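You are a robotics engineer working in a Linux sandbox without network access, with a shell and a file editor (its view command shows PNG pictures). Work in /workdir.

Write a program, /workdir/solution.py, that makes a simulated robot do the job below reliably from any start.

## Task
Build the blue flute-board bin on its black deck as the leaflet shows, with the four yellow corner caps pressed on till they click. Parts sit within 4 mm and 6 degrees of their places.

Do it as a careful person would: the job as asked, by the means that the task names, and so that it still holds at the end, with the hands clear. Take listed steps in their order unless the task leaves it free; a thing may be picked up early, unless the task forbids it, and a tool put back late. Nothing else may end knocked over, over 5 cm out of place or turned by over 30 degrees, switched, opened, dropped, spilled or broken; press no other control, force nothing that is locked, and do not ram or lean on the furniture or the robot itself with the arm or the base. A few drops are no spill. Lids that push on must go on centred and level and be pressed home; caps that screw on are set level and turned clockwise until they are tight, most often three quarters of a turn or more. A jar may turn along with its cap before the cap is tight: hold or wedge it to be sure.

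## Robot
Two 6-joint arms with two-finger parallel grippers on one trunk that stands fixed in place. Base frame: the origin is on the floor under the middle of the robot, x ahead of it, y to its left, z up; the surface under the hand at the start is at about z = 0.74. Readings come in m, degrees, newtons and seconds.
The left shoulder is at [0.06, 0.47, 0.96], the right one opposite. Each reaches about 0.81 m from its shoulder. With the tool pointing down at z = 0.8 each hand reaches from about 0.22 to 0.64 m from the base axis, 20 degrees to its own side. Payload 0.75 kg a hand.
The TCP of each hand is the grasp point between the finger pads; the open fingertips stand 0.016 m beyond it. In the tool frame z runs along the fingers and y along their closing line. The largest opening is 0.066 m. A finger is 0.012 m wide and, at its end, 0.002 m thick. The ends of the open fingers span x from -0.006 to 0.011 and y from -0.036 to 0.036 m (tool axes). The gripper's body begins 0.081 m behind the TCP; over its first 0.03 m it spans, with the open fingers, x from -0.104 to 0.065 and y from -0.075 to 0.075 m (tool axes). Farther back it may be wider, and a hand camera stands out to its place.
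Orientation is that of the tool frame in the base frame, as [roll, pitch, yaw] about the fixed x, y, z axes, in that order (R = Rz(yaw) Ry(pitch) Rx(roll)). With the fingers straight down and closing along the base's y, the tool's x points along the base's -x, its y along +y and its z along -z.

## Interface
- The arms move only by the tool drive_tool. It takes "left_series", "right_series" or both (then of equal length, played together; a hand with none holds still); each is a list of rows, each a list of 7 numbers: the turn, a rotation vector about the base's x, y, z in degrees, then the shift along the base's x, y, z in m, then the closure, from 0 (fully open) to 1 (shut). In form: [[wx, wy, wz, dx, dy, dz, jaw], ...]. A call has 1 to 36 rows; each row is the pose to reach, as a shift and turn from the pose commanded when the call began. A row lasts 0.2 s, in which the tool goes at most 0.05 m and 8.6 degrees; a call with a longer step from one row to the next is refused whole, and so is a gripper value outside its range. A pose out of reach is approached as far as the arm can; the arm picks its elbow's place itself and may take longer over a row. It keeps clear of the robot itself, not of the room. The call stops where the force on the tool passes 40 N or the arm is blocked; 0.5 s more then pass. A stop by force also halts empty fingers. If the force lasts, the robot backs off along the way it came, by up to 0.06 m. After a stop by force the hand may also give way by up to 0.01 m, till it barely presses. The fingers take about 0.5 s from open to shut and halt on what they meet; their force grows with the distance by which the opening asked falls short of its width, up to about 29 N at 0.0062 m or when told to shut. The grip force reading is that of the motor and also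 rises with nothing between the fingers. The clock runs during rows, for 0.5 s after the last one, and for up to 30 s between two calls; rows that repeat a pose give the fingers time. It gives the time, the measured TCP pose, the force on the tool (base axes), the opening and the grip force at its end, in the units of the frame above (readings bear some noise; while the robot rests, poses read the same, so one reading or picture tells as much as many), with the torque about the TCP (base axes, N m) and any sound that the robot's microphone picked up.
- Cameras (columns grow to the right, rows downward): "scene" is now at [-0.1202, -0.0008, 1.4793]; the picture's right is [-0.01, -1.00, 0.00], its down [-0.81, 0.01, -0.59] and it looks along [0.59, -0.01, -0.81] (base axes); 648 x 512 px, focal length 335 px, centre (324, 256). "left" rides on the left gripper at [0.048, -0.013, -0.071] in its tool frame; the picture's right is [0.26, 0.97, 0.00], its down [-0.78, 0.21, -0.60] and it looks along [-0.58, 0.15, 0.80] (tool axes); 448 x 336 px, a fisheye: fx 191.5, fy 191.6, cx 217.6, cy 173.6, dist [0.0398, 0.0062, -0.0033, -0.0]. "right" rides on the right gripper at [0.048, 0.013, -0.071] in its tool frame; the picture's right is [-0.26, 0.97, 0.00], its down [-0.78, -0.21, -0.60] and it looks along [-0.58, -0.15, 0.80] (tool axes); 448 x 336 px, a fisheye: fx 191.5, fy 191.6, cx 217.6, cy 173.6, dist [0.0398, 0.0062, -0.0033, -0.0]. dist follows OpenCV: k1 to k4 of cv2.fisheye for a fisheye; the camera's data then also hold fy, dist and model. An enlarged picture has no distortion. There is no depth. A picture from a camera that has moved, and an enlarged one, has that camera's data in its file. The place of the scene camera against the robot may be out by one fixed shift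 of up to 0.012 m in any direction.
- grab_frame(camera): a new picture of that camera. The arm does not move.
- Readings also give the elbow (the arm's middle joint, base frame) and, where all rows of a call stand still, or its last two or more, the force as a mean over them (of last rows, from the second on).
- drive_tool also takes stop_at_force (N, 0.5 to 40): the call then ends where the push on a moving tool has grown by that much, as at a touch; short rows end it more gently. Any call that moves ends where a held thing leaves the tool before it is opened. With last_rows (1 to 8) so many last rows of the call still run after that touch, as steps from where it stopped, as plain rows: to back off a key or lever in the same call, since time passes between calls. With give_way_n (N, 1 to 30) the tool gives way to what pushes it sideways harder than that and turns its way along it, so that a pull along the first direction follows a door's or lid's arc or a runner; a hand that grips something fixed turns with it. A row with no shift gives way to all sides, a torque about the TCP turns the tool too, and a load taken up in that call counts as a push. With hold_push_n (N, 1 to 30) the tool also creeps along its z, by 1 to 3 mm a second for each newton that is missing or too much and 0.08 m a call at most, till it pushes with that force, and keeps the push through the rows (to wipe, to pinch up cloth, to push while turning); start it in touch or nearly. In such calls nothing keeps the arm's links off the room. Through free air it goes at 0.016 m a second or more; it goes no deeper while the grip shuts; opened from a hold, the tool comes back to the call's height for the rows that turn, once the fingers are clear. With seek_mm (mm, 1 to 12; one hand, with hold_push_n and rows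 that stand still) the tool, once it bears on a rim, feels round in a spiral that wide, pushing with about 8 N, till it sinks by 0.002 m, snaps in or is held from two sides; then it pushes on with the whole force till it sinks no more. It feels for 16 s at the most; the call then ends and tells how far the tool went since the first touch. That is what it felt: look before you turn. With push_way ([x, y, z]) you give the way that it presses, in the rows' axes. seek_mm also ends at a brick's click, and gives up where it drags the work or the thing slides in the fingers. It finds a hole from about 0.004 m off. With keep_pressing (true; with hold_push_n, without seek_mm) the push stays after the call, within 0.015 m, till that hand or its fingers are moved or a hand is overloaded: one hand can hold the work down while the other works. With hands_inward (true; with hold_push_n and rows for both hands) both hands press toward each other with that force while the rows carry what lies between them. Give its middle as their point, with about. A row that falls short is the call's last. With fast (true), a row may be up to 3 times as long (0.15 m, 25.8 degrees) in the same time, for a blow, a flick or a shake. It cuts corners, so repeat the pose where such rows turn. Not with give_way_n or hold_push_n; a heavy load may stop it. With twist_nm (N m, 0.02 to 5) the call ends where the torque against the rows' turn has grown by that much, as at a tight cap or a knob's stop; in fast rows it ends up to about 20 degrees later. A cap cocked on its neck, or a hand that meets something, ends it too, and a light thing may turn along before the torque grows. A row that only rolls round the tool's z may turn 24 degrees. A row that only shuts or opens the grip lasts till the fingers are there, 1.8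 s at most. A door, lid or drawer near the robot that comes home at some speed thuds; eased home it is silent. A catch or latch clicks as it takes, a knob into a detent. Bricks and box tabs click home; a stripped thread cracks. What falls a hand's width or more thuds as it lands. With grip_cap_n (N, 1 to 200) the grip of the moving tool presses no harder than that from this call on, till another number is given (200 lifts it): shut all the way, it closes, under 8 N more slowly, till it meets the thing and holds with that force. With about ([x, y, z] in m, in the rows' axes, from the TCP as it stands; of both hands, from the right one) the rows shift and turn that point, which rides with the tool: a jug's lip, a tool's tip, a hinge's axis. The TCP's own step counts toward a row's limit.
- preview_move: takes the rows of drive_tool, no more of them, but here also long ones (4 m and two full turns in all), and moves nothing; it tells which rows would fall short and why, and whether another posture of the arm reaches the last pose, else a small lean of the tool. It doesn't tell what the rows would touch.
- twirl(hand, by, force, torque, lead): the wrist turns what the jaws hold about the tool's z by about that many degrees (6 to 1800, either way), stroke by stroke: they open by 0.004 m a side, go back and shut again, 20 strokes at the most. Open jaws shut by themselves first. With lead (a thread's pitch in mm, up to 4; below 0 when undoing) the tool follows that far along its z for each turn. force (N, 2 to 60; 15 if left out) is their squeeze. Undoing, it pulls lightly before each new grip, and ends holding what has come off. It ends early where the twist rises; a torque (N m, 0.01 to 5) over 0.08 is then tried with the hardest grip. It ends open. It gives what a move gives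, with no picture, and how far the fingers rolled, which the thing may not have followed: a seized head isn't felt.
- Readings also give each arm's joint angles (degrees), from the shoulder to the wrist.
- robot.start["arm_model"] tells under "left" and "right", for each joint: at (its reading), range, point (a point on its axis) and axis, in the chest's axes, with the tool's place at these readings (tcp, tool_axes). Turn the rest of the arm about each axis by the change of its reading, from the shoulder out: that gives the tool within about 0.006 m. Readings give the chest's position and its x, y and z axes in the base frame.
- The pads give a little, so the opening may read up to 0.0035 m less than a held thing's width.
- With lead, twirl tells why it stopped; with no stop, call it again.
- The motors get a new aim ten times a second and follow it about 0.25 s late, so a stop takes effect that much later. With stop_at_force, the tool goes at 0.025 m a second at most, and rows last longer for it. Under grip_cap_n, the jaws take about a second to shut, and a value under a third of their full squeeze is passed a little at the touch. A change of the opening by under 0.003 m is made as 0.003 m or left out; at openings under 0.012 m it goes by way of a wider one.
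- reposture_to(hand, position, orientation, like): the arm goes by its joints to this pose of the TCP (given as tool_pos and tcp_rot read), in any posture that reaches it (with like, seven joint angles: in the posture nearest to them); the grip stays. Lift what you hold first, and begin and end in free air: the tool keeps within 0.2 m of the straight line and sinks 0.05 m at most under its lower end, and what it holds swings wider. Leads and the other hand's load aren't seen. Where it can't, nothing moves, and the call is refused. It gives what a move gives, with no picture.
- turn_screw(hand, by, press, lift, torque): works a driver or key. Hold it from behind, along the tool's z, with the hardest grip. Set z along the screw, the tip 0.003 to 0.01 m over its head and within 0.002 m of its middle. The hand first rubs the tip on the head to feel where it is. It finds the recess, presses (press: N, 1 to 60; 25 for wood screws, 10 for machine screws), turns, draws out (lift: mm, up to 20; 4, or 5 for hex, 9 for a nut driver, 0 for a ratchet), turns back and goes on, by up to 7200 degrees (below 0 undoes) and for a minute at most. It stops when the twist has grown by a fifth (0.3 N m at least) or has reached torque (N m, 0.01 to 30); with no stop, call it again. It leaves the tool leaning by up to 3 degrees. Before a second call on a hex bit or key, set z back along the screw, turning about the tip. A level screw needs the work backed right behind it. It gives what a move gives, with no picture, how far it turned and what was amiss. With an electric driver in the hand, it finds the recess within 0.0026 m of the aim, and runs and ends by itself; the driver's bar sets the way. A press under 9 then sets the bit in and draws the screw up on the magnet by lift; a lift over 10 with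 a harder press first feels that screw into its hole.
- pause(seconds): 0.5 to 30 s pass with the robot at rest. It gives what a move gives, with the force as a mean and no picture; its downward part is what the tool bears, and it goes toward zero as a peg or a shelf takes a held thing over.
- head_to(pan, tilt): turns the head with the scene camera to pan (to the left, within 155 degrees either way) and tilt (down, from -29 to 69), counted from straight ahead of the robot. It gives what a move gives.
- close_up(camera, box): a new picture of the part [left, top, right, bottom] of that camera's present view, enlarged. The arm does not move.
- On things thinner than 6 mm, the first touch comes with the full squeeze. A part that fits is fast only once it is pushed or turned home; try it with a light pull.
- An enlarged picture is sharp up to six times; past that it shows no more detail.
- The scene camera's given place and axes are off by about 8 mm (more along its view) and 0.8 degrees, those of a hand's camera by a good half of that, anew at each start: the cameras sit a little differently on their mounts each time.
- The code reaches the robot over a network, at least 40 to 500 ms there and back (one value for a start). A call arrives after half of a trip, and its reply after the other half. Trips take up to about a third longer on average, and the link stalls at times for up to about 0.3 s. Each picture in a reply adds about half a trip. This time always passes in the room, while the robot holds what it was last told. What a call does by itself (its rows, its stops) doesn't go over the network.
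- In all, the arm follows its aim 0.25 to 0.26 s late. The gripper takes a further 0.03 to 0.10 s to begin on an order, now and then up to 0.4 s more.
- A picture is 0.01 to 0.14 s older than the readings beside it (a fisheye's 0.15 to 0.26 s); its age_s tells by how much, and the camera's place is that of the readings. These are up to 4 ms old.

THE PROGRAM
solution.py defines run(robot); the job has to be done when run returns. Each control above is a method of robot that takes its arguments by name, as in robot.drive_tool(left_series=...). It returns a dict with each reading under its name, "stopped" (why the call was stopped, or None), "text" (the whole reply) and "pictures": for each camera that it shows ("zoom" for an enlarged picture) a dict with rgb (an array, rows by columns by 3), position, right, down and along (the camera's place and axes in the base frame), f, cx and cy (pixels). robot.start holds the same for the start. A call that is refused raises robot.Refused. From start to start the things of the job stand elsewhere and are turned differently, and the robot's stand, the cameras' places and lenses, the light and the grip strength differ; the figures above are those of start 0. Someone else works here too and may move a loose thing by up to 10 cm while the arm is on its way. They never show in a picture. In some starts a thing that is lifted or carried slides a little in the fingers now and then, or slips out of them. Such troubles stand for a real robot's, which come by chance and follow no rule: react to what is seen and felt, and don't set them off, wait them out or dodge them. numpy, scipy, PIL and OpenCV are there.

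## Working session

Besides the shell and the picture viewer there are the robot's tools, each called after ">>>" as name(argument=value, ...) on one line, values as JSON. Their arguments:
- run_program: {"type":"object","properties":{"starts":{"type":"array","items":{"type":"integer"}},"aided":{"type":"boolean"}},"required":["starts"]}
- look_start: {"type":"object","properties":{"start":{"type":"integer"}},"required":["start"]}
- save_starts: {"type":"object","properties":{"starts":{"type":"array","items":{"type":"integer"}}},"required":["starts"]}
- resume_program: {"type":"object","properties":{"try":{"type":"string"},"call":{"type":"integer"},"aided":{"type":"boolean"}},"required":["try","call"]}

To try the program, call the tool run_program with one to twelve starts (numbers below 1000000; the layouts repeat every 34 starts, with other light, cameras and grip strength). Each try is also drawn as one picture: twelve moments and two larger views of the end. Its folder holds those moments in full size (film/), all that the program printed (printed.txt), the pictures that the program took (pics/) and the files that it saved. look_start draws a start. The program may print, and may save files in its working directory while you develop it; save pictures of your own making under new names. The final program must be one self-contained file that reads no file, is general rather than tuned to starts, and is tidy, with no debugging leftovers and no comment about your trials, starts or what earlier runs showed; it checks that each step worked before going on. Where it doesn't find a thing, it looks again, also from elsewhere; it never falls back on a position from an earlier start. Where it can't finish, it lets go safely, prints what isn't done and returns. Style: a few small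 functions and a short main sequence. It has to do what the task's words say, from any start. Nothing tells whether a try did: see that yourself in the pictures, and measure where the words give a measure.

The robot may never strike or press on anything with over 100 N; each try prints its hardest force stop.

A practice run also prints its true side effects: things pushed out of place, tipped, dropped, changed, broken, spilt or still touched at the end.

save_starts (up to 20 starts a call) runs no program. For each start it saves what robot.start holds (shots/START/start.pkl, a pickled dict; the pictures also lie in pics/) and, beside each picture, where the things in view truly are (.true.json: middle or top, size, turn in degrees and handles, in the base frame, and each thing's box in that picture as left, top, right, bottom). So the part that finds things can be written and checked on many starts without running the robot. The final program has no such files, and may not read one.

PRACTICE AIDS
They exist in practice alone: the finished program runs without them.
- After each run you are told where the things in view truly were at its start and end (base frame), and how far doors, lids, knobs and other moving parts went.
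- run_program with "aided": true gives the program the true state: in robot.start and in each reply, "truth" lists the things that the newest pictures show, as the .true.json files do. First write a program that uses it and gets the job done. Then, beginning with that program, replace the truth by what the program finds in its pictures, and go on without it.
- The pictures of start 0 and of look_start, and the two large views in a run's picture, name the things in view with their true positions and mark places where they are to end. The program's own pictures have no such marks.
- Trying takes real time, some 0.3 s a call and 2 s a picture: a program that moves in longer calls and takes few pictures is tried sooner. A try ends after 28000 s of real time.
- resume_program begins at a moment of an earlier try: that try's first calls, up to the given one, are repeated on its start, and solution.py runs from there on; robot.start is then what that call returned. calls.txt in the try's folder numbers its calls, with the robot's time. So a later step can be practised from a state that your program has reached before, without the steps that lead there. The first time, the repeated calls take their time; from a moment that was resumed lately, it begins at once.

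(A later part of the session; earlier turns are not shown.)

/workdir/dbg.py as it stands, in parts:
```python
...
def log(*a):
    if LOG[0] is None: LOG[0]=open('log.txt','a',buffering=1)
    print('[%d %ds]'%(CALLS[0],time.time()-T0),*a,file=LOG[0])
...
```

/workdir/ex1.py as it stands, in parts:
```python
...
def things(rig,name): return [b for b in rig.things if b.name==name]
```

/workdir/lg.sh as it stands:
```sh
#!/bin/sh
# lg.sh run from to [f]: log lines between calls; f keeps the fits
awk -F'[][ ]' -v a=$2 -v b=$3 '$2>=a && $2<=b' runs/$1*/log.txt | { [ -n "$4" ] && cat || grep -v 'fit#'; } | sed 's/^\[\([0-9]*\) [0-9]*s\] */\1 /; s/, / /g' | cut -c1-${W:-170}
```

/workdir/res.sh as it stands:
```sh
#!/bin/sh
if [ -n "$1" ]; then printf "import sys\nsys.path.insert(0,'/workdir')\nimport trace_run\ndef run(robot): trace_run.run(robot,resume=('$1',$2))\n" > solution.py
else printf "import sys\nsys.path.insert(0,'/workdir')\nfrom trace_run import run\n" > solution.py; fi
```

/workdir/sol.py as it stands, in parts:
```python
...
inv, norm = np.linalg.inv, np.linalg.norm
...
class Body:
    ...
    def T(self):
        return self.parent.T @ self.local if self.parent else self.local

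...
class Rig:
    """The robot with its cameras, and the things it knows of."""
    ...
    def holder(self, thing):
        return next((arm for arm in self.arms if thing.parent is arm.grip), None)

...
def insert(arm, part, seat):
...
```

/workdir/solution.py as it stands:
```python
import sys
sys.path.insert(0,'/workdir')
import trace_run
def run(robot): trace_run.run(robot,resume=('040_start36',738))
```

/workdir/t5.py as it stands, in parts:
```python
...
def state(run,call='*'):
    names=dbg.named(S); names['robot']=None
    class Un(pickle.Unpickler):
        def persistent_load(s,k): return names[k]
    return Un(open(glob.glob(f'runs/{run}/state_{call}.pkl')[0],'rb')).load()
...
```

```bash
cd /workdir; W=220 ./lg.sh 042_start36 0 9999 f | head -90
```

```text
738 SURVEY
742 POSTURE channel (654,-181,84) 12 False
742 fit#036 1.0s ra=0.99 di=0.88 wa=0.80 wa=0.79 wa=0.85 wa=0.73 de=0.83 st=0.96 po=0.83 po=0.77 po=0.82 po=0.89 ca=0.49 ca=0.63 ca=0.68 ca=0.49 ch=0.91 ch=0.76 | 
742 DIFFERS ['channel(639,-193,-96) e[-398.0 -154.0 0.0] a13 tilt180']
742 TAKE right channel (654,-181,84) lean 20 head 84 tilt -6 cost 2.0
746 fit#037 0.2s ra=0.00 di=0.00 wa=0.00 wa=0.00 wa=0.00 wa=0.00 de=0.00 st=0.66 po=0.00 po=0.00 po=0.00 po=0.00 ca=0.56 ca=0.00 ca=0.00 ca=0.00 ch=0.00 ch=0.66 | hand[-0.7 -1.0 0.3 0.7 0.3 0.9]
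746 fit#038 0.2s ra=0.00 di=0.00 wa=0.00 wa=0.00 wa=0.00 wa=0.00 de=0.00 st=0.65 po=0.00 po=0.00 po=0.00 po=0.00 ca=0.56 ca=0.00 ca=0.00 ca=0.00 ch=0.00 ch=0.68 | 
746 fit#039 0.2s ra=0.00 di=0.00 wa=0.00 wa=0.00 wa=0.00 wa=0.00 de=0.00 st=0.54 po=0.00 po=0.00 po=0.00 po=0.00 ca=0.62 ca=0.00 ca=0.00 ca=0.00 ch=0.00 ch=0.64 | hand[-10.0 -11.8 13.1 1.3 2.8 -2.2]
746 fit#040 0.2s ra=0.00 di=0.00 wa=0.00 wa=0.00 wa=0.00 wa=0.00 de=0.00 st=0.66 po=0.00 po=0.00 po=0.00 po=0.00 ca=0.62 ca=0.00 ca=0.00 ca=0.00 ch=0.00 ch=0.63 | hand[-2.1 0.7 -0.5 0.3 0.7 -0.2]
749 fit#041 0.3s ch=0.81 st=0.87 ca=0.71 | hand[-0.0 -0.4 -1.0 -0.0 -0.0 0.1]
756 fit#056 0.2s ch=0.79 st=0.87 ca=0.66 | hand[0.6 1.8 0.1 -0.2 0.0 -1.0]
763 fit#071 0.1s ch=0.81 st=0.88 ca=0.66 | 
772 fit#072 0.2s ch=0.88 | 
772 ACROSS left cost 8.0 [392.8 -26.3 1007.3 -96.3 -25.8 72.3]
777 fit#087 0.3s ra=0.00 di=0.14 wa=0.28 wa=0.00 wa=0.48 wa=0.74 de=0.28 st=0.73 po=0.00 po=0.62 po=0.20 po=0.31 ca=0.75 ca=0.00 ca=0.00 ca=0.35 ch=0.00 fi=0.66 fi=0.53 | hand[-4.5 -10.8 1.4 -0.1 0.9 1.4]
777 fit#088 0.3s ra=0.06 di=0.21 wa=0.30 wa=0.00 wa=0.48 wa=0.74 de=0.32 st=0.73 po=0.00 po=0.62 po=0.20 po=0.28 ca=0.75 ca=0.00 ca=0.00 ca=0.33 ch=0.00 fi=0.66 fi=0.54 | 
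777 fit#089 0.3s ra=0.06 di=0.21 wa=0.30 wa=0.00 wa=0.48 wa=0.74 de=0.32 st=0.73 po=0.00 po=0.62 po=0.20 po=0.28 ca=0.75 ca=0.00 ca=0.00 ca=0.39 ch=0.00 fi=0.66 fi=0.54 | hand[-19.5 -6.2 12.3 4.8 0.4 0.4]
777 fit#090 0.3s ra=0.06 di=0.14 wa=0.30 wa=0.00 wa=0.48 wa=0.74 de=0.32 st=0.73 po=0.00 po=0.62 po=0.20 po=0.24 ca=0.75 ca=0.00 ca=0.00 ca=0.33 ch=0.00 fi=0.66 fi=0.54 | 
777 fit#091 0.3s ra=0.00 di=0.14 wa=0.28 wa=0.00 wa=0.48 wa=0.74 de=0.28 st=0.73 po=0.00 po=0.63 po=0.20 po=0.31 ca=0.75 ca=0.00 ca=0.00 ca=0.38 ch=0.00 fi=0.66 fi=0.54 | hand[-19.0 -4.9 13.0 -0.2 0.3 0.4]
777 fit#092 0.2s ra=0.06 di=0.21 wa=0.30 wa=0.00 wa=0.48 wa=0.74 de=0.32 st=0.73 po=0.00 po=0.62 po=0.20 po=0.28 ca=0.75 ca=0.00 ca=0.00 ca=0.39 ch=0.00 fi=0.66 fi=0.54 | 
777 fit#093 0.3s ra=0.06 di=0.14 wa=0.31 wa=0.00 wa=0.50 wa=0.74 de=0.32 st=0.73 po=0.00 po=0.62 po=0.20 po=0.27 ca=0.75 ca=0.00 ca=0.00 ca=0.33 ch=0.00 fi=0.66 fi=0.55 | hand[-20.7 -6.3 10.4 4.7 -4.5 0.6]
777 fit#094 0.3s ra=0.06 di=0.21 wa=0.30 wa=0.00 wa=0.48 wa=0.74 de=0.32 st=0.73 po=0.00 po=0.62 po=0.20 po=0.24 ca=0.75 ca=0.00 ca=0.00 ca=0.33 ch=0.00 fi=0.66 fi=0.54 | 
777 fit#095 0.3s ra=0.00 di=0.14 wa=0.30 wa=0.00 wa=0.48 wa=0.74 de=0.32 st=0.73 po=0.00 po=0.62 po=0.20 po=0.32 ca=0.75 ca=0.00 ca=0.00 ca=0.35 ch=0.00 fi=0.66 fi=0.54 | hand[-19.7 -4.4 12.4 4.8 0.2 -4.5]
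777 fit#096 0.3s ra=0.06 di=0.14 wa=0.30 wa=0.00 wa=0.48 wa=0.74 de=0.32 st=0.73 po=0.00 po=0.62 po=0.20 po=0.24 ca=0.75 ca=0.00 ca=0.00 ca=0.39 ch=0.00 fi=0.66 fi=0.54 | 
777 fit#097 0.3s ra=0.17 di=0.00 wa=0.22 wa=0.00 wa=0.14 wa=0.58 de=0.17 st=0.73 po=0.00 po=0.46 po=0.00 po=0.23 ca=0.75 ca=0.00 ca=0.00 ca=0.00 ch=0.00 fi=0.40 fi=0.54 | hand[-9.8 8.6 0.2 3.6 0.6 5.2]
777 fit#098 0.3s ra=0.18 di=0.00 wa=0.21 wa=0.00 wa=0.14 wa=0.58 de=0.25 st=0.73 po=0.00 po=0.47 po=0.00 po=0.29 ca=0.75 ca=0.00 ca=0.00 ca=0.00 ch=0.00 fi=0.41 fi=0.54 | 
777 fit#099 0.3s ra=0.00 di=0.21 wa=0.30 wa=0.00 wa=0.48 wa=0.74 de=0.28 st=0.73 po=0.00 po=0.62 po=0.20 po=0.28 ca=0.75 ca=0.00 ca=0.00 ca=0.31 ch=0.00 fi=0.66 fi=0.52 | hand[-18.0 -6.1 14.1 4.8 5.3 0.2]
777 fit#100 0.3s ra=0.00 di=0.21 wa=0.30 wa=0.00 wa=0.48 wa=0.74 de=0.32 st=0.73 po=0.00 po=0.62 po=0.20 po=0.28 ca=0.75 ca=0.00 ca=0.00 ca=0.35 ch=0.00 fi=0.66 fi=0.53 | 
777 fit#101 0.3s ra=0.20 di=0.00 wa=0.14 wa=0.00 wa=0.05 wa=0.61 de=0.15 st=0.73 po=0.00 po=0.44 po=0.21 po=0.25 ca=0.75 ca=0.00 ca=0.00 ca=0.15 ch=0.00 fi=0.43 fi=0.48 | hand[-4.4 4.3 5.6 4.5 1.5 0.6]
777 fit#102 0.3s ra=0.21 di=0.00 wa=0.32 wa=0.23 wa=0.41 wa=0.60 de=0.18 st=0.73 po=0.00 po=0.43 po=0.06 po=0.04 ca=0.75 ca=0.00 ca=0.00 ca=0.16 ch=0.00 fi=0.46 fi=0.45 | hand[-4.4 -3.7 -2.3 2.8 -3.1 1.7]
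782 fit#103 0.4s ra=0.73 di=0.37 wa=0.76 wa=0.77 wa=0.62 wa=0.82 de=0.80 st=0.74 po=0.85 po=0.55 po=0.00 po=0.79 ca=0.74 ca=0.72 ca=0.43 ca=0.00 ch=0.00 fi=0.45 fi=0.63 | hand[-26.3 -7.5 14.9 3.3 -1.5 0.8]
782 fit#104 0.3s ra=0.73 di=0.37 wa=0.76 wa=0.75 wa=0.64 wa=0.82 de=0.80 st=0.77 po=0.85 po=0.55 po=0.00 po=0.79 ca=0.76 ca=0.72 ca=0.43 ca=0.00 ch=0.00 fi=0.45 fi=0.63 | 
782 fit#105 0.4s ra=0.58 di=0.18 wa=0.66 wa=0.45 wa=0.35 wa=0.68 de=0.57 st=0.22 po=0.68 po=0.53 po=0.00 po=0.79 ca=0.68 ca=0.51 ca=0.24 ca=0.00 ch=0.00 fi=0.21 fi=0.49 | hand[-25.6 -9.0 -11.2 3.5 -3.8 -1.4]
782 fit#106 0.4s ra=0.73 di=0.37 wa=0.75 wa=0.77 wa=0.65 wa=0.82 de=0.79 st=0.71 po=0.85 po=0.55 po=0.00 po=0.78 ca=0.76 ca=0.72 ca=0.43 ca=0.00 ch=0.00 fi=0.45 fi=0.69 | hand[-14.5 -7.8 35.9 -3.1 -3.7 -1.6]
782 fit#107 0.3s ra=0.55 di=0.26 wa=0.64 wa=0.17 wa=0.42 wa=0.67 de=0.60 st=0.21 po=0.71 po=0.53 po=0.00 po=0.82 ca=0.69 ca=0.51 ca=0.20 ca=0.00 ch=0.00 fi=0.30 fi=0.47 | hand[-16.8 -7.4 -9.9 -1.5 -4.6 -0.6]
782 fit#108 0.3s ra=0.54 di=0.20 wa=0.73 wa=0.44 wa=0.47 wa=0.68 de=0.62 st=0.32 po=0.70 po=0.50 po=0.00 po=0.80 ca=0.67 ca=0.52 ca=0.28 ca=0.00 ch=0.00 fi=0.22 fi=0.49 | hand[-11.0 1.0 9.2 0.3 -0.2 -0.3]
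782 fit#109 0.3s ra=0.45 di=0.23 wa=0.66 wa=0.49 wa=0.32 wa=0.75 de=0.66 st=0.22 po=0.72 po=0.53 po=0.00 po=0.76 ca=0.64 ca=0.51 ca=0.27 ca=0.00 ch=0.00 fi=0.32 fi=0.42 | hand[-17.8 -2.3 -6.9 2.2 -4.0 -0.8]
782 fit#110 0.3s ra=0.53 di=0.20 wa=0.72 wa=0.46 wa=0.46 wa=0.69 de=0.60 st=0.30 po=0.69 po=0.50 po=0.00 po=0.80 ca=0.70 ca=0.54 ca=0.24 ca=0.00 ch=0.00 fi=0.20 fi=0.47 | hand[-10.8 -3.3 2.6 1.8 -5.6 -0.1]
782 fit#111 0.3s ra=0.49 di=0.21 wa=0.64 wa=0.44 wa=0.43 wa=0.69 de=0.58 st=0.08 po=0.66 po=0.52 po=0.00 po=0.81 ca=0.71 ca=0.49 ca=0.19 ca=0.00 ch=0.00 fi=0.27 fi=0.44 | hand[-17.1 3.2 -12.4 2.8 -3.3 -2.6]
782 fit#112 0.3s ra=0.51 di=0.19 wa=0.66 wa=0.44 wa=0.41 wa=0.68 de=0.54 st=0.31 po=0.70 po=0.53 po=0.00 po=0.79 ca=0.66 ca=0.53 ca=0.24 ca=0.00 ch=0.00 fi=0.20 fi=0.46 | hand[-12.7 -5.1 8.8 1.3 -1.2 -3.5]
782 fit#113 0.3s ra=0.47 di=0.04 wa=0.74 wa=0.32 wa=0.55 wa=0.68 de=0.67 st=0.08 po=0.67 po=0.48 po=0.00 po=0.81 ca=0.68 ca=0.54 ca=0.19 ca=0.00 ch=0.00 fi=0.30 fi=0.41 | hand[-16.0 -9.0 -2.6 5.6 -5.4 0.4]
782 fit#114 0.3s ra=0.56 di=0.25 wa=0.81 wa=0.65 wa=0.39 wa=0.75 de=0.74 st=0.53 po=0.68 po=0.41 po=0.00 po=0.79 ca=0.72 ca=0.65 ca=0.43 ca=0.00 ch=0.00 fi=0.19 fi=0.51 | hand[-19.8 1.4 19.3 2.4 -1.2 -2.3]
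782 fit#115 0.3s ra=0.56 di=0.20 wa=0.76 wa=0.45 wa=0.46 wa=0.67 de=0.63 st=0.29 po=0.68 po=0.52 po=0.00 po=0.80 ca=0.69 ca=0.53 ca=0.24 ca=0.00 ch=0.00 fi=0.20 fi=0.47 | hand[-28.0 -6.4 0.6 3.5 0.1 -1.2]
782 fit#116 0.3s ra=0.73 di=0.37 wa=0.75 wa=0.77 wa=0.62 wa=0.82 de=0.80 st=0.71 po=0.85 po=0.55 po=0.00 po=0.79 ca=0.76 ca=0.72 ca=0.43 ca=0.00 ch=0.00 fi=0.46 fi=0.63 | hand[-12.4 -10.8 26.9 -3.3 -2.7 -1.8]
782 fit#117 0.4s ra=0.52 di=0.19 wa=0.64 wa=0.31 wa=0.31 wa=0.74 de=0.63 st=0.16 po=0.70 po=0.52 po=0.00 po=0.74 ca=0.67 ca=0.52 ca=0.22 ca=0.00 ch=0.00 fi=0.29 fi=0.40 | hand[-19.4 -3.2 -3.0 3.3 -1.1 4.6]
782 fit#118 0.4s ra=0.55 di=0.20 wa=0.75 wa=0.44 wa=0.47 wa=0.69 de=0.61 st=0.29 po=0.70 po=0.49 po=0.00 po=0.80 ca=0.69 ca=0.53 ca=0.28 ca=0.00 ch=0.00 fi=0.22 fi=0.44 | hand[-9.2 -4.2 1.1 0.7 -3.4 -0.7]
785 fit#119 0.6s ch=0.91 di=0.57 wa=0.74 wa=0.28 wa=0.51 wa=0.86 de=0.59 po=0.77 po=0.80 po=0.00 po=0.45 ca=0.75 ca=0.43 ca=0.44 ca=0.00 | hand[2.2 -1.4 -0.2 0.1 0.2 -0.3] hand[1.6 1.9 1.0 0.6 -0.7 -0.1]
790 fit#134 0.5s ch=0.88 di=0.57 wa=0.51 wa=0.00 wa=0.69 wa=0.59 de=0.66 po=0.00 po=0.69 po=0.00 po=0.46 ca=0.77 ca=0.46 ca=0.47 ca=0.00 | hand[-1.6 1.8 1.3 -0.6 0.1 -0.0] hand[0.4 -0.5 0.7 -0.0 -0.2 0.3]
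795 fit#149 0.3s ch=0.85 di=0.23 wa=0.58 wa=0.00 wa=0.42 wa=0.42 de=0.64 po=0.00 po=0.65 po=0.00 po=0.69 ca=0.76 ca=0.50 ca=0.36 ca=0.00 | hand[0.0 0.0 1.1 -0.3 0.3 -0.2]
806 SURVEY
809 fit#150 0.8s ra=0.99 di=0.87 wa=0.76 wa=0.79 wa=0.87 wa=0.77 de=0.84 st=0.96 po=0.78 po=0.80 po=0.80 po=0.90 ca=0.55 ca=0.68 ca=0.70 ca=0.41 ch=0.91 | cap[0.9 0.6 -0.0 0.0 0.0 0.1]
809 DIFFERS ['channel(220,353,153) e[6.0 42.0 -7.0] a7 tilt22']
809 LAY channel (600,560,-30)
812 fit#151 0.2s ra=0.20 di=0.00 wa=0.00 wa=0.00 wa=0.00 wa=0.00 de=0.00 st=0.00 po=0.00 po=0.00 po=0.00 po=0.00 ca=0.00 ca=0.00 ca=0.00 ca=0.00 ch=0.00 | hand[-0.2 -0.8 -1.2 0.4 -0.1 -0.0]
812 fit#152 0.1s ra=0.20 di=0.00 wa=0.00 wa=0.00 wa=0.00 wa=0.00 de=0.00 st=0.00 po=0.00 po=0.00 po=0.00 po=0.00 ca=0.00 ca=0.00 ca=0.00 ca=0.00 ch=0.00 | 
812 fit#153 0.1s ra=0.19 di=0.00 wa=0.00 wa=0.00 wa=0.00 wa=0.00 de=0.00 st=0.00 po=0.00 po=0.00 po=0.00 po=0.00 ca=0.00 ca=0.00 ca=0.00 ca=0.00 ch=0.00 | hand[-0.7 2.4 0.8 -0.8 -0.0 -0.2]
812 fit#154 0.1s ra=0.24 di=0.00 wa=0.00 wa=0.00 wa=0.00 wa=0.00 de=0.00 st=0.00 po=0.00 po=0.00 po=0.00 po=0.00 ca=0.00 ca=0.00 ca=0.00 ca=0.00 ch=0.00 | hand[-0.5 0.2 -0.9 -0.1 0.2 -0.3]
819 SURVEY
823 POSTURE channel (616,573,-25) 12 True
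823 fit#191 0.8s ra=0.99 di=0.87 wa=0.75 wa=0.79 wa=0.86 wa=0.78 de=0.82 st=0.96 po=0.77 po=0.77 po=0.78 po=0.90 ca=0.57 ca=0.61 ca=0.69 ca=0.45 ch=0.91 ch=0.86 | 
823 TAKE left channel (617,573,-25) lean 10 head -25 tilt 0 cost 0.0
827 fit#192 0.2s ra=0.32 di=0.00 wa=0.00 wa=0.00 wa=0.00 wa=0.00 de=0.00 st=0.00 po=0.00 po=0.00 po=0.00 po=0.00 ca=0.00 ca=0.00 ca=0.00 ca=0.00 ch=0.00 ch=0.76 | hand[10.9 7.0 -0.8 3.4 -0.4 -2.3]
827 fit#193 0.2s ra=0.57 di=0.00 wa=0.00 wa=0.00 wa=0.00 wa=0.00 de=0.00 st=0.00 po=0.00 po=0.00 po=0.00 po=0.00 ca=0.00 ca=0.00 ca=0.00 ca=0.00 ch=0.00 ch=0.80 | hand[-4.0 6.0 2.4 2.4 -2.6 -0.4]
827 fit#194 0.2s ra=0.43 di=0.00 wa=0.00 wa=0.00 wa=0.00 wa=0.00 de=0.00 st=0.00 po=0.00 po=0.00 po=0.00 po=0.00 ca=0.00 ca=0.00 ca=0.00 ca=0.00 ch=0.00 ch=0.75 | hand[7.3 11.4 -1.5 3.3 -1.6 -3.1]
827 fit#195 0.2s ra=0.58 di=0.00 wa=0.00 wa=0.00 wa=0.00 wa=0.00 de=0.00 st=0.00 po=0.00 po=0.00 po=0.00 po=0.00 ca=0.00 ca=0.00 ca=0.00 ca=0.00 ch=0.00 ch=0.83 | hand[-5.7 5.7 2.1 2.2 -1.7 -0.5]
830 fit#196 0.2s ch=0.88 | hand[0.2 -1.8 0.8 -0.6 0.1 0.2]
834 fit#211 0.2s ch=0.83 | hand[-1.2 2.9 0.7 0.8 0.1 -2.0]
838 fit#226 0.1s ch=0.76 | 
844 fit#227 0.1s ch=0.87 | hand[-2.2 -0.7 -0.5 -0.0 0.1 0.2] grip[1.7 -0.3 -0.5 -0.1 -0.4 -0.0]
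844 INSERT channel (0,70,0) joints [-59 36 85 19 58 -89]
848 fit#242 0.2s ra=0.82 di=0.82 wa=0.04 wa=0.00 wa=0.86 wa=0.39 de=0.63 st=0.00 po=0.00 po=0.46 po=0.00 po=0.00 ca=0.44 ca=0.00 ca=0.00 ca=0.00 ch=0.00 | hand[1.0 22.0 -2.0 0.4 0.2 -0.0]
848 fit#243 0.2s ra=0.82 di=0.81 wa=0.00 wa=0.00 wa=0.85 wa=0.39 de=0.65 st=0.00 po=0.00 po=0.46 po=0.00 po=0.00 ca=0.41 ca=0.00 ca=0.00 ca=0.00 ch=0.00 | 
848 fit#244 0.2s ra=0.82 di=0.82 wa=0.04 wa=0.00 wa=0.85 wa=0.39 de=0.63 st=0.00 po=0.00 po=0.42 po=0.00 po=0.00 ca=0.44 ca=0.00 ca=0.00 ca=0.00 ch=0.00 | hand[-13.0 14.1 3.2 -0.3 6.5 -4.6]
848 fit#245 0.2s ra=0.82 di=0.82 wa=0.00 wa=0.00 wa=0.86 wa=0.39 de=0.62 st=0.00 po=0.00 po=0.42 po=0.00 po=0.00 ca=0.44 ca=0.00 ca=0.00 ca=0.00 ch=0.00 | 
851 fit#246 0.6s ch=0.93 de=0.75 di=0.88 wa=0.73 wa=0.81 wa=0.93 wa=0.80 po=0.00 po=0.88 po=0.83 po=0.09 | hand[-0.4 0.1 1.1 0.1 -0.0 0.1]
851 offset [-1.5 22.3 51.9 -0.4 0.6 0.0] grip [2.4 -0.5 -0.4] lean [-0.1 -0.0] Fz -2.0
856 fit#261 0.5s ch=0.84 de=0.69 di=0.88 wa=0.00 wa=0.78 wa=0.86 wa=0.80 po=0.00 po=0.76 po=0.87 po=0.00 | 
856 offset [-0.5 0.4 19.7 0.3 -0.2 0.3] grip [2.6 -0.6 -0.2] lean [0.0 -0.1] Fz 3.4
861 fit#262 0.4s ch=0.86 de=0.75 di=0.89 wa=0.00 wa=0.77 wa=0.80 wa=0.79 po=0.00 po=0.83 po=0.86 po=0.15 | 
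861 offset [-0.5 -1.1 19.7 -0.3 0.2 -0.2] grip [2.7 -0.7 -0.3] lean [0.0 -0.1] Fz 3.6
866 fit#263 0.4s ch=0.84 de=0.72 di=0.88 wa=0.00 wa=0.77 wa=0.82 wa=0.77 po=0.00 po=0.80 po=0.86 po=0.00 | 
866 offset [-0.4 0.2 20.2 0.2 0.2 -0.2] grip [2.5 -0.6 -0.3] lean [0.0 -0.1] Fz 4.3
870 fit#264 0.3s ch=0.81 de=0.72 di=0.73 wa=0.09 wa=0.90 wa=0.68 wa=0.83 po=0.00 po=0.81 po=0.86 po=0.33 | grip[-0.7 -0.2 0.4 -0.2 0.1 -0.3]
870 offset [1.7 0.1 6.4 -0.2 -0.4 0.1] grip [1.8 -0.3 -0.2] lean [0.0 -0.1] Fz 2.2
872 press 10 sank 7.2 F [-2.2 4.7 5.7] opening 11.2
875 fit#265 0.5s ch=0.81 de=0.72 di=0.74 wa=0.00 wa=0.92 wa=0.32 wa=0.79 po=0.00 po=0.76 po=0.85 po=0.17 | deck[0.3 1.1 0.1 -0.0 0.1 0.3] post[-0.0 -0.0 0.2 -0.0 -1.1 0.0]
875 offset [0.6 1.5 -0.2 0.8 0.0 -0.0] grip [1.8 -0.4 -0.1] lean [-0.0 1.0] Fz 5.8
880 fit#266 0.4s ch=0.95 de=0.80 di=0.63 wa=0.65 wa=0.82 wa=0.74 wa=0.81 po=0.00 po=0.77 po=0.79 po=0.80 | hand[1.6 0.3 -0.3 0.1 0.1 0.5] channel[0.2 -0.4 1.0 0.6 -0.2 -0.0]
880 seated [0.2 -0.4 1.0 0.6 -0.2 -0.0]
```

View /workdir/runs/042_start36/film.png

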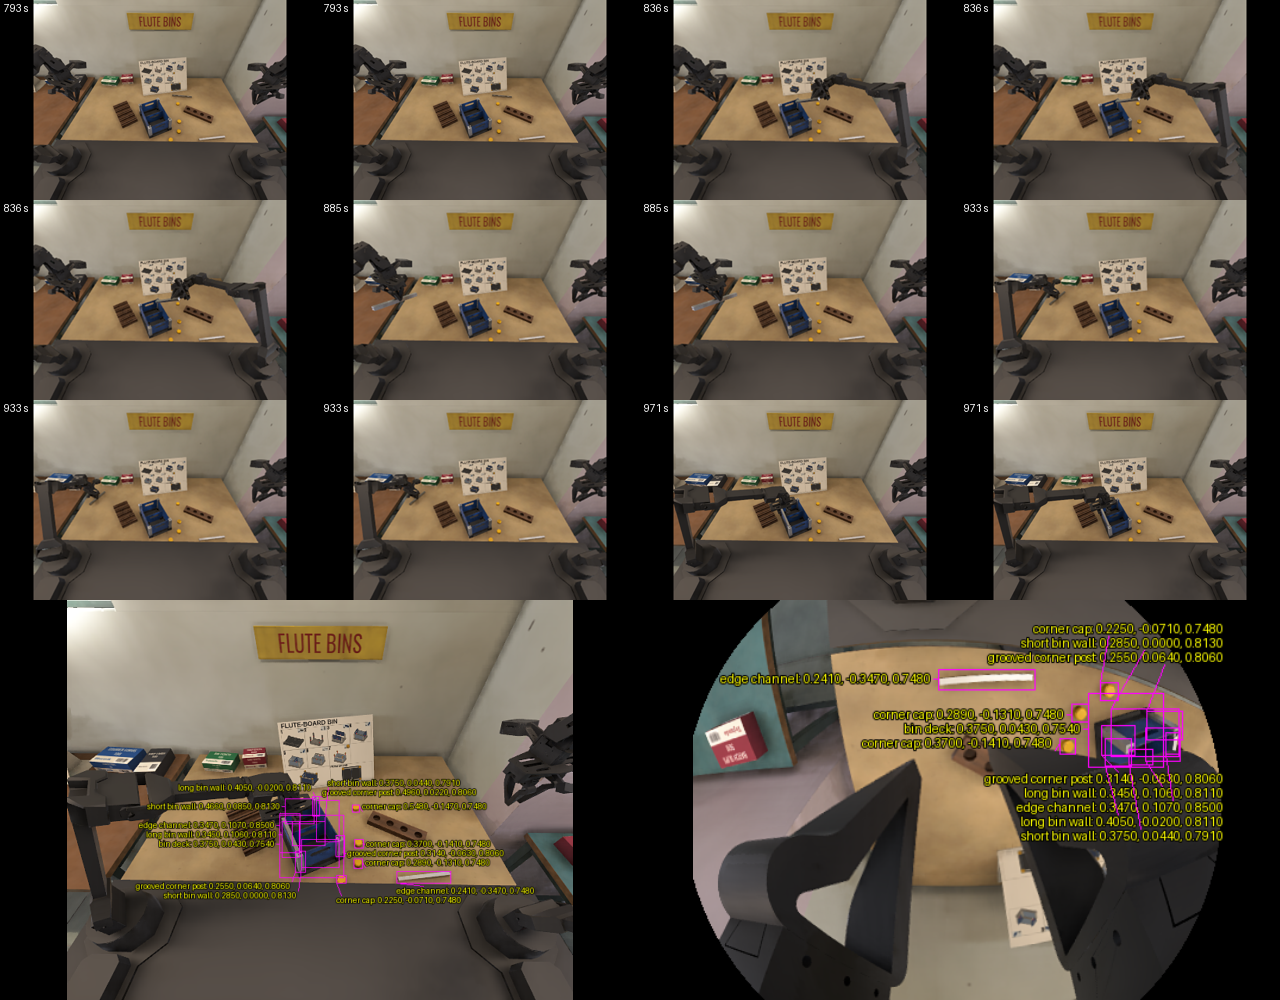

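```bash
cd /workdir; grep -l "tilt90\|tilt89\|tilt91" runs/*/log.txt; for f in $(grep -l "tilt90" runs/03*/log.txt runs/04*/log.txt); do echo $f; grep -n "tilt90" $f | cut -c1-200 | head -3; ls $(dirname $f) | grep state | sort -t_ -k2 -n | tr '\n' ' '; echo; done
```

```text
runs/029_start6/log.txt
runs/029_start9/log.txt
runs/034_start52/log.txt
runs/039_start45/log.txt
runs/040_start45/log.txt
runs/034_start52/log.txt
53:[69 136s]   DIFFERS ['post(495,-218,-20) e[67.0, -25.0, 57.0] a22 tilt90']
69:[103 171s]   DIFFERS ['post(495,-218,-20) e[67.0, -25.0, 57.0] a22 tilt90']
103:[169 237s]   DIFFERS ['post(495,-218,-20) e[63.0, 85.0, 56.0] a22 tilt90']
state_10.pkl state_65.pkl state_99.pkl state_165.pkl state_226.pkl state_260.pkl state_300.pkl state_305.pkl state_310.pkl state_315.pkl 
runs/039_start45/log.txt
343:[653 722s]   DIFFERS ['short wall(545,623,62) e[-31.0, -58.0, 43.0] a7 tilt90']
state_10.pkl state_68.pkl state_134.pkl state_167.pkl state_235.pkl state_305.pkl state_376.pkl state_435.pkl state_466.pkl state_532.pkl state_594.pkl state_606.pkl state_618.pkl state_630.pkl state_650.pkl 
runs/040_start45/log.txt
488:[956 1120s]   DIFFERS ['short wall(457,553,2) e[-37.0, -35.0, 43.0] a-21 tilt90']
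state_10.pkl state_72.pkl state_134.pkl state_170.pkl state_226.pkl state_298.pkl state_361.pkl state_421.pkl state_482.pkl state_551.pkl state_652.pkl state_729.pkl state_801.pkl state_878.pkl state_953.pkl 
```

```bash
cd /workdir; grep -n "channel.*tilt\(9\|8\|1[0-9][0-9]\)[0-9]*'" runs/*/log.txt | cut -c1-200 | awk -F: '!s[$1]++'; for r in 029_start6 029_start9; do grep -n "tilt90" runs/$r/log.txt | cut -c1-200 | head -3; done; grep -c "" runs/*/log.txt | tail -30 | tr '\n' ' '
```

```text
runs/029_start6/log.txt:369:[714 761s]   DIFFERS ['channel(255,-143,-82) e[30.0, 127.0, 2.0] a80 tilt90']
runs/034_start45/log.txt:328:[682 686s]   DIFFERS ['channel(313,-384,37) e[-0.0, -0.0, 0.0] a-0 tilt180']
runs/040_start36/log.txt:349:[741 799s]   DIFFERS ['channel(639,-193,-96) e[-0.0, 1.0, -0.0] a-0 tilt180']
runs/041_start36/log.txt:4:[742 505s]   DIFFERS ['channel(639,-193,-96) e[-398.0, -154.0, 0.0] a13 tilt180']
runs/042_start36/log.txt:4:[742 5s]   DIFFERS ['channel(639,-193,-96) e[-398.0, -154.0, 0.0] a13 tilt180']
369:[714 761s]   DIFFERS ['channel(255,-143,-82) e[30.0, 127.0, 2.0] a80 tilt90']
381:[742 795s]   DIFFERS ['channel(255,-143,-82) e[30.0, 127.0, 2.0] a80 tilt90']
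413:[809 860s]   DIFFERS ['channel(255,-143,-82) e[-0.0, 1.0, 2.0] a-0 tilt90']
100:[183 271s]   DIFFERS ['post(654,-199,159) e[-98.0, -2.0, 57.0] a174 tilt90', 'post(268,-585,110) e[2.0, 19.0, -4.0] a-0 tilt30']
116:[221 320s]   DIFFERS ['post(654,-199,159) e[-97.0, -1.0, 57.0] a174 tilt90', 'post(268,-585,110) e[2.0, 19.0, -3.0] a-1 tilt30']
146:[268 368s]   DIFFERS ['post(654,-199,159) e[-97.0, -1.0, 57.0] a175 tilt90']
runs/032_start6/log.txt:27 runs/033_start6/log.txt:27 runs/034_start39/log.txt:549 runs/034_start44/log.txt:503 runs/034_start45/log.txt:512 runs/034_start47/log.txt:49 runs/034_start48/log.txt:542 runs/034_start50/log.txt:565 runs/034_start52/log.txt:179 runs/034_start53/log.txt:525 runs/034_start6/log.txt:526 runs/034_start8/log.txt:506 runs/035_start52/log.txt:94 runs/036_start52/log.txt:37 runs/037_start52/log.txt:38 runs/038_start52/log.txt:56 runs/039_start12/log.txt:571 runs/039_start45/log.txt:343 runs/039_start47/log.txt:356 runs/039_start5/log.txt:515 runs/039_start52/log.txt:661 runs/039_start8/log.txt:533 runs/040_start35/log.txt:641 runs/040_start36/log.txt:555 runs/040_start37/log.txt:536 runs/040_start45/log.txt:488 runs/040_start47/log.txt:487 runs/040_start52/log.txt:555 runs/041_start36/log.txt:56 runs/042_start36/log.txt:89 
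```

```bash
cd /workdir; W=200 ./lg.sh 029_start6 660 750; ls runs/029_start6 | grep state | sort -t_ -k2 -n | tr '\n' ' '; W=200 ./lg.sh 034_start45 640 720
```

```text
663 offset [1.3 -0.1 14.4 -0.1 -0.2 -0.0] grip [-0.1 -0.1 0.1] lean [0.0 0.0] Fz 4.7
666 press 10 sank 3.5 F [0.0 -3.1 12.0] opening 3.0
669 offset [-1.1 -0.0 0.5 0.1 0.0 -0.1] grip [-0.1 -0.4 -0.1] lean [-0.0 0.0] Fz 8.5
674 seated [-1.3 -0.0 0.4 -0.2 0.1 0.0]
676 SURVEY
679 TAKE right channel (245,-152,-84) lean 30 head 96 tilt -12 cost 6.5
703 says ['stopped in row 7 (right hand): the held thing left the tool; the commanded pose is now the measured one']
706 TROUBLE the channel is not where it was
711 SURVEY
714 DIFFERS ['channel(255,-143,-82) e[30.0 127.0 2.0] a80 tilt90']
714 DRAG left short wall (313,51,-28) lean 10 head -28 tilt 0 cost 0.0 (359,140,-118) -> (354,158,-117) 2
735 press 5 sank 0.7 F [2.1 -1.5 6.5] opening 3.0
739 SURVEY
742 DIFFERS ['channel(255,-143,-82) e[30.0 127.0 2.0] a80 tilt90']
742 TAKE left channel (285,-26,-2) lean 10 head -2 tilt 0 cost 0.0
state_8.pkl state_72.pkl state_132.pkl state_166.pkl state_227.pkl state_288.pkl state_341.pkl state_397.pkl state_455.pkl state_510.pkl state_600.pkl state_676.pkl state_711.pkl state_739.pkl state_806.pkl state_821.pkl state_830.pkl state_845.pkl state_854.pkl 644 seated [-0.3 -0.3 2.2 -0.5 0.1 0.0]
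647 SURVEY
650 TAKE right channel (289,-385,42) lean 10 head 42 tilt 6 cost 4.2
672 INSERT channel (0,-70,180) joints [63 61 39 4 72 -18]
674 says ['heard: thud' 'stopped in row 7 (right hand): the held thing left the tool; the commanded pose is now the measured one']
674 TROUBLE the right arm is held up
679 SURVEY
682 DIFFERS ['channel(313,-384,37) e[-0.0 -0.0 0.0] a-0 tilt180']
682 DRAG left long wall (300,86,-96) lean 10 head -96 tilt 0 cost 0.0 (370,79,-96) -> (336,50,-81) 4
705 press 5 sank 0.1 F [-0.4 0.8 7.5] opening 2.9
710 SURVEY
713 DIFFERS ['channel(313,-384,37) e[-0.0 -1.0 0.0] a-0 tilt180']
713 TAKE right channel (254,-217,56) lean 10 head 56 tilt 0 cost 2.0
```

```bash
cd /workdir; cat > res2.sh <<'EOF'
#!/bin/sh
# res2.sh RUN CALL RUN CALL ...: a wrapper that picks the state by the start's number
python - "$@" <<'PY'
import sys
a=sys.argv[1:]; d={r.split('_')[1]:(r,int(c)) for r,c in zip(a[::2],a[1::2])}
open('/workdir/solution.py','w').write("import sys,os\nsys.path.insert(0,'/workdir')\nimport trace_run\ndef run(robot): trace_run.run(robot,resume=%r[os.path.basename(os.getcwd()).split('_')[1]])\n"%d)
PY
EOF
chmod +x res2.sh; ./res2.sh 029_start6 711 034_start45 679; cat solution.py
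cat > v/HOOK.py <<'EOF'
rig=S.Rig(robot)
for t in list(rig.things):
    if t.kind is S.CHANNEL and (S.norm(t.T[:2,3]-[245,-152])<40 or S.norm(t.T[:2,3]-[289,-385])<40 or rig.holder(t)): rig.things.remove(t); log('forgot',t.name)
EOF
python - <<'EOF'
import t5
for r,c in (('029_start6',711),('034_start45',679)):
    rig=t5.state(r,c); print([(t.name,t.T[:3,3].round().tolist(),t.parent and t.parent.name) for t in rig.things if t.name in('channel',)], [a.closure for a in rig.arms])
EOF
echo 3 > v/STOP; head -5 runs/042_start36/printed.txt; ls runs/042_start36 | head
```

```text
import sys,os
sys.path.insert(0,'/workdir')
import trace_run
def run(robot): trace_run.run(robot,resume={'start6': ('029_start6', 711), 'start45': ('034_start45', 679)}[os.path.basename(os.getcwd()).split('_')[1]])
[('channel', [285.0, -26.0, 740.0], None)] [0.6696969696969697, 0.7727272727272727]
[('channel', [254.0, -217.0, 740.0], None)] [0.6696969696969697, 0.7727272727272727]
calls.txt
film
film.png
log.txt
ov
pics
printed.txt
solution.py
state_738.pkl
state_806.pkl
```

```bash
cd /workdir; rm v/HOOK.py; ./res.sh 029_start6 711; cat solution.py
```

```text
import sys
sys.path.insert(0,'/workdir')
import trace_run
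def run(robot): trace_run.run(robot,resume=('029_start6',711))
```

>>> resume_program(try="029_start6", call=711, aided=true)

```text
start 6: the program ran to its end; ended at 785 s after 91 calls; force stops 0; side effects: fb edge1 is still touched; picture: runs/043_start6/film.png
truly, at the start (base frame, m): bin deck middle [0.294, 0.158, 0.754], turned 83.0 degrees; grooved corner post middle [0.406, -0.144, 0.806], turned -74.0 degrees; grooved corner post middle [0.421, -0.197, 0.806], turned 16.0 degrees; grooved corner post middle [0.436, -0.25, 0.806], turned -74.0 degrees; grooved corner post middle [0.451, -0.303, 0.806], turned 16.0 degrees; long bin wall middle [0.368, 0.424, 0.791], turned -93.0 degrees; edge channel middle [0.244, -0.141, 0.748], turned -84.0 degrees; long bin wall middle [0.418, 0.421, 0.791], turned -93.0 degrees; edge channel middle [0.285, -0.016, 0.748], turned -2.0 degrees; short bin wall middle [0.218, 0.432, 0.793], turned -93.0 degrees; short bin wall middle [0.268, 0.429, 0.793], turned -93.0 degrees; short bin wall middle [0.318, 0.426, 0.793], turned -93.0 degrees; corner cap middle [0.305, -0.152, 0.748], turned 8.0 degrees; corner cap middle [0.546, -0.16, 0.748], turned 39.0 degrees; corner cap middle [0.212, -0.315, 0.748], turned 16.0 degrees; corner cap middle [0.304, -0.063, 0.748], turned -169.0 degrees
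truly, at the end (base frame, m): bin deck middle [0.394, 0.19, 0.754], turned -109.0 degrees; grooved corner post middle [0.295, 0.12, 0.807], turned -19.0 degrees; grooved corner post middle [0.428, 0.074, 0.807], turned 71.0 degrees; grooved corner post middle [0.493, 0.262, 0.807], turned 161.0 degrees; grooved corner post middle [0.361, 0.308, 0.806], turned -109.0 degrees; long bin wall middle [0.461, 0.169, 0.812], turned -109.0 degrees; edge channel middle [0.255, -0.143, 0.746], turned -82.0 degrees; long bin wall middle [0.328, 0.215, 0.811], turned -109.0 degrees; edge channel middle [0.427, 0.136, 0.897], turned 66.0 degrees; short bin wall middle [0.393, 0.191, 0.791], turned -19.0 degrees; short bin wall middle [0.427, 0.285, 0.813], turned -19.0 degrees; short bin wall middle [0.361, 0.098, 0.813], turned -19.0 degrees; corner cap middle [0.305, -0.152, 0.748], turned 8.0 degrees; corner cap middle [0.546, -0.16, 0.748], turned 39.0 degrees; corner cap middle [0.212, -0.315, 0.748], turned 16.0 degrees; corner cap middle [0.304, -0.063, 0.748], turned -169.0 degrees
Trouble: the channel has slid
```

```bash
cd /workdir; W=220 ./lg.sh 043_start6 0 9999 f | tail -50
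```

```text
715 SURVEY
718 fit#000 0.8s ra=0.96 di=0.79 wa=0.59 wa=0.73 wa=0.84 wa=0.65 de=0.78 st=0.95 po=0.89 po=0.84 po=0.81 po=0.87 ca=0.69 ca=0.72 ca=0.71 ch=0.87 ca=0.39 | stand[-1.4 2.6 -0.0 0.0 0.0 0.1]
718 DIFFERS ['channel(255,-143,-82) e[30.0 127.0 2.0] a80 tilt90']
718 DRAG left short wall (313,51,-28) lean 10 head -28 tilt 0 cost 0.0 (359,140,-118) -> (372,158,-117) 2
722 fit#001 0.3s ra=0.23 di=0.73 wa=0.19 wa=0.78 wa=0.23 wa=0.82 de=0.71 st=0.00 po=0.61 po=0.52 po=0.65 po=0.64 ca=0.00 ca=0.63 ca=0.58 ch=0.81 ca=0.00 | hand[-1.6 -0.2 0.9 -0.2 0.2 0.0]
722 fit#002 0.2s ra=0.23 di=0.73 wa=0.19 wa=0.77 wa=0.20 wa=0.82 de=0.72 st=0.00 po=0.61 po=0.52 po=0.63 po=0.64 ca=0.00 ca=0.63 ca=0.58 ch=0.81 ca=0.00 | 
722 fit#003 0.2s ra=0.23 di=0.73 wa=0.19 wa=0.77 wa=0.20 wa=0.82 de=0.71 st=0.00 po=0.61 po=0.52 po=0.62 po=0.64 ca=0.00 ca=0.63 ca=0.58 ch=0.81 ca=0.00 | hand[-2.3 -13.7 0.7 0.5 -1.1 3.5]
722 fit#004 0.2s ra=0.23 di=0.73 wa=0.19 wa=0.78 wa=0.20 wa=0.82 de=0.71 st=0.00 po=0.61 po=0.52 po=0.63 po=0.64 ca=0.00 ca=0.63 ca=0.56 ch=0.81 ca=0.00 | 
725 fit#005 1.1s de=0.79 di=0.81 wa=0.46 wa=0.79 wa=0.60 wa=0.77 po=0.61 po=0.63 po=0.67 po=0.86 ca=0.63 ca=0.83 ch=0.83 | 
730 fit#006 1.0s de=0.80 di=0.83 wa=0.35 wa=0.80 wa=0.19 wa=0.72 po=0.59 po=0.67 po=0.55 po=0.89 ca=0.64 ca=0.79 ch=0.84 | 
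735 fit#007 0.8s de=0.77 di=0.80 wa=0.43 wa=0.85 wa=0.15 wa=0.72 po=0.31 po=0.00 po=0.56 po=0.87 ca=0.68 ca=0.83 ch=0.84 | 
740 press 5 sank 1.0 F [3.4 -7.7 13.0] opening 3.0
745 SURVEY
748 fit#008 0.9s ra=0.96 di=0.93 wa=0.57 wa=0.82 wa=0.72 wa=0.65 de=0.80 st=0.95 po=0.86 po=0.91 po=0.72 po=0.90 ca=0.66 ca=0.70 ca=0.71 ch=0.87 ca=0.39 | deck[0.9 -0.3 -0.1 0.1 -0.1 -0.0]
748 DIFFERS ['channel(255,-143,-82) e[30.0 127.0 2.0] a80 tilt90']
748 TAKE left channel (285,-26,-2) lean 10 head -2 tilt 0 cost 0.0
752 fit#009 0.2s ra=0.70 di=0.36 wa=0.09 wa=0.64 wa=0.00 wa=0.53 de=0.63 st=0.77 po=0.54 po=0.00 po=0.48 po=0.81 ca=0.00 ca=0.65 ca=0.50 ch=0.87 ca=0.00 | hand[-1.0 -0.9 0.5 -0.3 0.6 0.1]
752 fit#010 0.2s ra=0.72 di=0.36 wa=0.09 wa=0.64 wa=0.00 wa=0.53 de=0.63 st=0.77 po=0.54 po=0.00 po=0.48 po=0.82 ca=0.00 ca=0.65 ca=0.50 ch=0.87 ca=0.00 | 
752 fit#011 0.2s ra=0.70 di=0.36 wa=0.09 wa=0.64 wa=0.00 wa=0.54 de=0.63 st=0.77 po=0.56 po=0.00 po=0.48 po=0.81 ca=0.00 ca=0.65 ca=0.50 ch=0.87 ca=0.00 | hand[4.1 -13.7 -0.3 0.9 -0.4 3.4]
752 fit#012 0.2s ra=0.72 di=0.36 wa=0.09 wa=0.64 wa=0.00 wa=0.53 de=0.63 st=0.77 po=0.54 po=0.00 po=0.48 po=0.82 ca=0.00 ca=0.65 ca=0.50 ch=0.87 ca=0.00 | 
755 fit#013 0.6s ch=0.83 di=0.27 wa=0.86 wa=0.00 wa=0.64 de=0.80 po=0.71 po=0.92 ca=0.83 ca=0.86 | 
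761 fit#028 0.5s ch=0.33 di=0.00 wa=0.66 wa=0.00 wa=0.00 de=0.90 po=0.48 po=0.92 ca=0.82 ca=0.76 | channel[-0.0 6.1 0.0 -0.0 0.0 -0.5]
761 fit#029 0.5s ch=0.33 di=0.00 wa=0.66 wa=0.00 wa=0.00 de=0.90 po=0.48 po=0.92 ca=0.82 ca=0.76 | channel[-0.1 6.1 0.0 -0.0 0.0 -0.5]
761 fit#030 0.4s ch=0.73 di=0.00 wa=0.64 wa=0.00 wa=0.00 de=0.89 po=0.50 po=0.92 ca=0.82 ca=0.78 | channel[-0.1 18.2 0.1 0.0 0.0 -0.5]
761 TROUBLE the channel has slid
766 SURVEY
770 POSTURE channel (231,-6,-3) 12 True
770 fit#081 0.8s ra=0.96 di=0.92 wa=0.57 wa=0.83 wa=0.76 wa=0.66 de=0.79 st=0.95 po=0.85 po=0.88 po=0.84 po=0.92 ca=0.69 ca=0.72 ca=0.71 ca=0.39 ch=0.80 | 
770 DIFFERS ['channel(255,-143,-82) e[-24.0 148.0 2.0] a79 tilt90']
770 TAKE left channel (232,-6,-3) lean 10 head 177 tilt 0 cost 1.1
774 fit#082 0.2s ra=0.00 di=0.00 wa=0.00 wa=0.71 wa=0.00 wa=0.56 de=0.56 st=0.00 po=0.00 po=0.00 po=0.00 po=0.79 ca=0.00 ca=0.67 ca=0.65 ca=0.48 ch=0.75 | hand[3.1 0.2 -0.2 -1.7 0.1 -0.1]
774 fit#083 0.2s ra=0.00 di=0.00 wa=0.00 wa=0.71 wa=0.00 wa=0.56 de=0.55 st=0.00 po=0.00 po=0.00 po=0.00 po=0.79 ca=0.00 ca=0.64 ca=0.66 ca=0.48 ch=0.75 | 
774 fit#084 0.2s ra=0.00 di=0.00 wa=0.00 wa=0.71 wa=0.00 wa=0.56 de=0.54 st=0.00 po=0.00 po=0.00 po=0.00 po=0.79 ca=0.00 ca=0.64 ca=0.63 ca=0.48 ch=0.75 | hand[-1.6 13.9 1.1 -1.4 0.5 3.5]
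774 fit#085 0.2s ra=0.00 di=0.00 wa=0.00 wa=0.68 wa=0.00 wa=0.56 de=0.56 st=0.00 po=0.00 po=0.00 po=0.00 po=0.80 ca=0.00 ca=0.64 ca=0.63 ca=0.52 ch=0.75 | 
777 fit#086 0.5s ch=0.78 di=0.00 wa=0.80 wa=0.00 wa=0.62 de=0.86 po=0.00 po=0.89 ca=0.67 ca=0.84 | 
782 fit#101 0.4s ch=0.85 di=0.00 wa=0.58 wa=0.00 wa=0.43 de=0.85 po=0.00 po=0.91 ca=0.44 ca=0.79 | 
786 fit#116 0.3s ch=0.93 di=0.00 wa=0.44 wa=0.00 wa=0.51 de=0.81 po=0.00 po=0.87 ca=0.00 ca=0.79 | channel[0.7 -0.1 0.0 -0.0 -0.0 0.0]
795 fit#117 0.1s ch=0.15 | grip[-2.4 0.4 0.0 -0.1 0.4 0.6]
795 fit#118 0.1s ch=0.18 | grip[-3.2 0.2 -0.1 -0.0 2.6 0.4]
795 fit#119 0.1s ch=0.88 | grip[-3.5 0.1 1.1 0.1 20.5 0.3]
795 INSERT channel (0,70,180) joints [-29 44 74 -33 64 99]
799 fit#134 0.2s ra=0.00 di=0.25 wa=0.00 wa=0.20 wa=0.05 wa=0.54 de=0.24 st=0.00 po=0.00 po=0.00 po=0.08 po=0.42 ca=0.05 ca=0.00 ca=0.00 ca=0.00 | hand[2.8 -6.5 1.8 2.9 -3.8 -1.4]
799 fit#135 0.2s ra=0.00 di=0.23 wa=0.00 wa=0.08 wa=0.00 wa=0.70 de=0.16 st=0.04 po=0.00 po=0.00 po=0.05 po=0.35 ca=0.05 ca=0.00 ca=0.00 ca=0.00 | hand[4.3 -4.9 -0.7 -0.3 -0.0 0.9]
799 fit#136 0.2s ra=0.00 di=0.16 wa=0.00 wa=0.29 wa=0.08 wa=0.45 de=0.17 st=0.05 po=0.00 po=0.00 po=0.10 po=0.30 ca=0.11 ca=0.00 ca=0.00 ca=0.00 | hand[0.0 5.6 -4.1 0.4 -6.2 1.2]
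799 fit#137 0.2s ra=0.00 di=0.19 wa=0.00 wa=0.23 wa=0.07 wa=0.68 de=0.14 st=0.04 po=0.00 po=0.00 po=0.11 po=0.30 ca=0.11 ca=0.00 ca=0.00 ca=0.00 | hand[-6.8 -5.7 -4.7 -3.0 -1.4 2.6]
802 fit#138 0.6s ch=0.14 de=0.09 di=0.16 wa=0.09 wa=0.10 wa=0.10 wa=0.30 po=0.00 po=0.04 po=0.04 po=0.29 | hand[-0.2 0.4 1.9 0.0 -0.2 0.3] grip[-0.7 -0.1 1.2 -0.1 0.8 -0.1] deck[-0.6 2.3 0.0 0.0 -0.0 -0.9]
802 fit#139 0.6s ch=0.14 de=0.17 di=0.25 wa=0.04 wa=0.05 wa=0.63 wa=0.72 po=0.00 po=0.08 po=0.04 po=0.23 | hand[2.8 5.9 -4.0 -3.5 -1.1 1.4] grip[-4.1 -0.1 -0.7 -0.2 9.9 0.2] deck[-6.0 14.5 0.2 0.0 0.0 7.9]
802 fit#140 0.6s ch=0.14 de=0.19 di=0.40 wa=0.11 wa=0.10 wa=0.46 wa=0.86 po=0.00 po=0.17 po=0.04 po=0.24 | hand[0.0 3.5 -5.3 -4.2 4.9 0.6] grip[2.1 0.2 17.0 -0.1 -4.9 -0.1] deck[-14.2 13.2 -0.0 -0.0 -0.0 7.9]
802 TROUBLE the channel is not where it was
```

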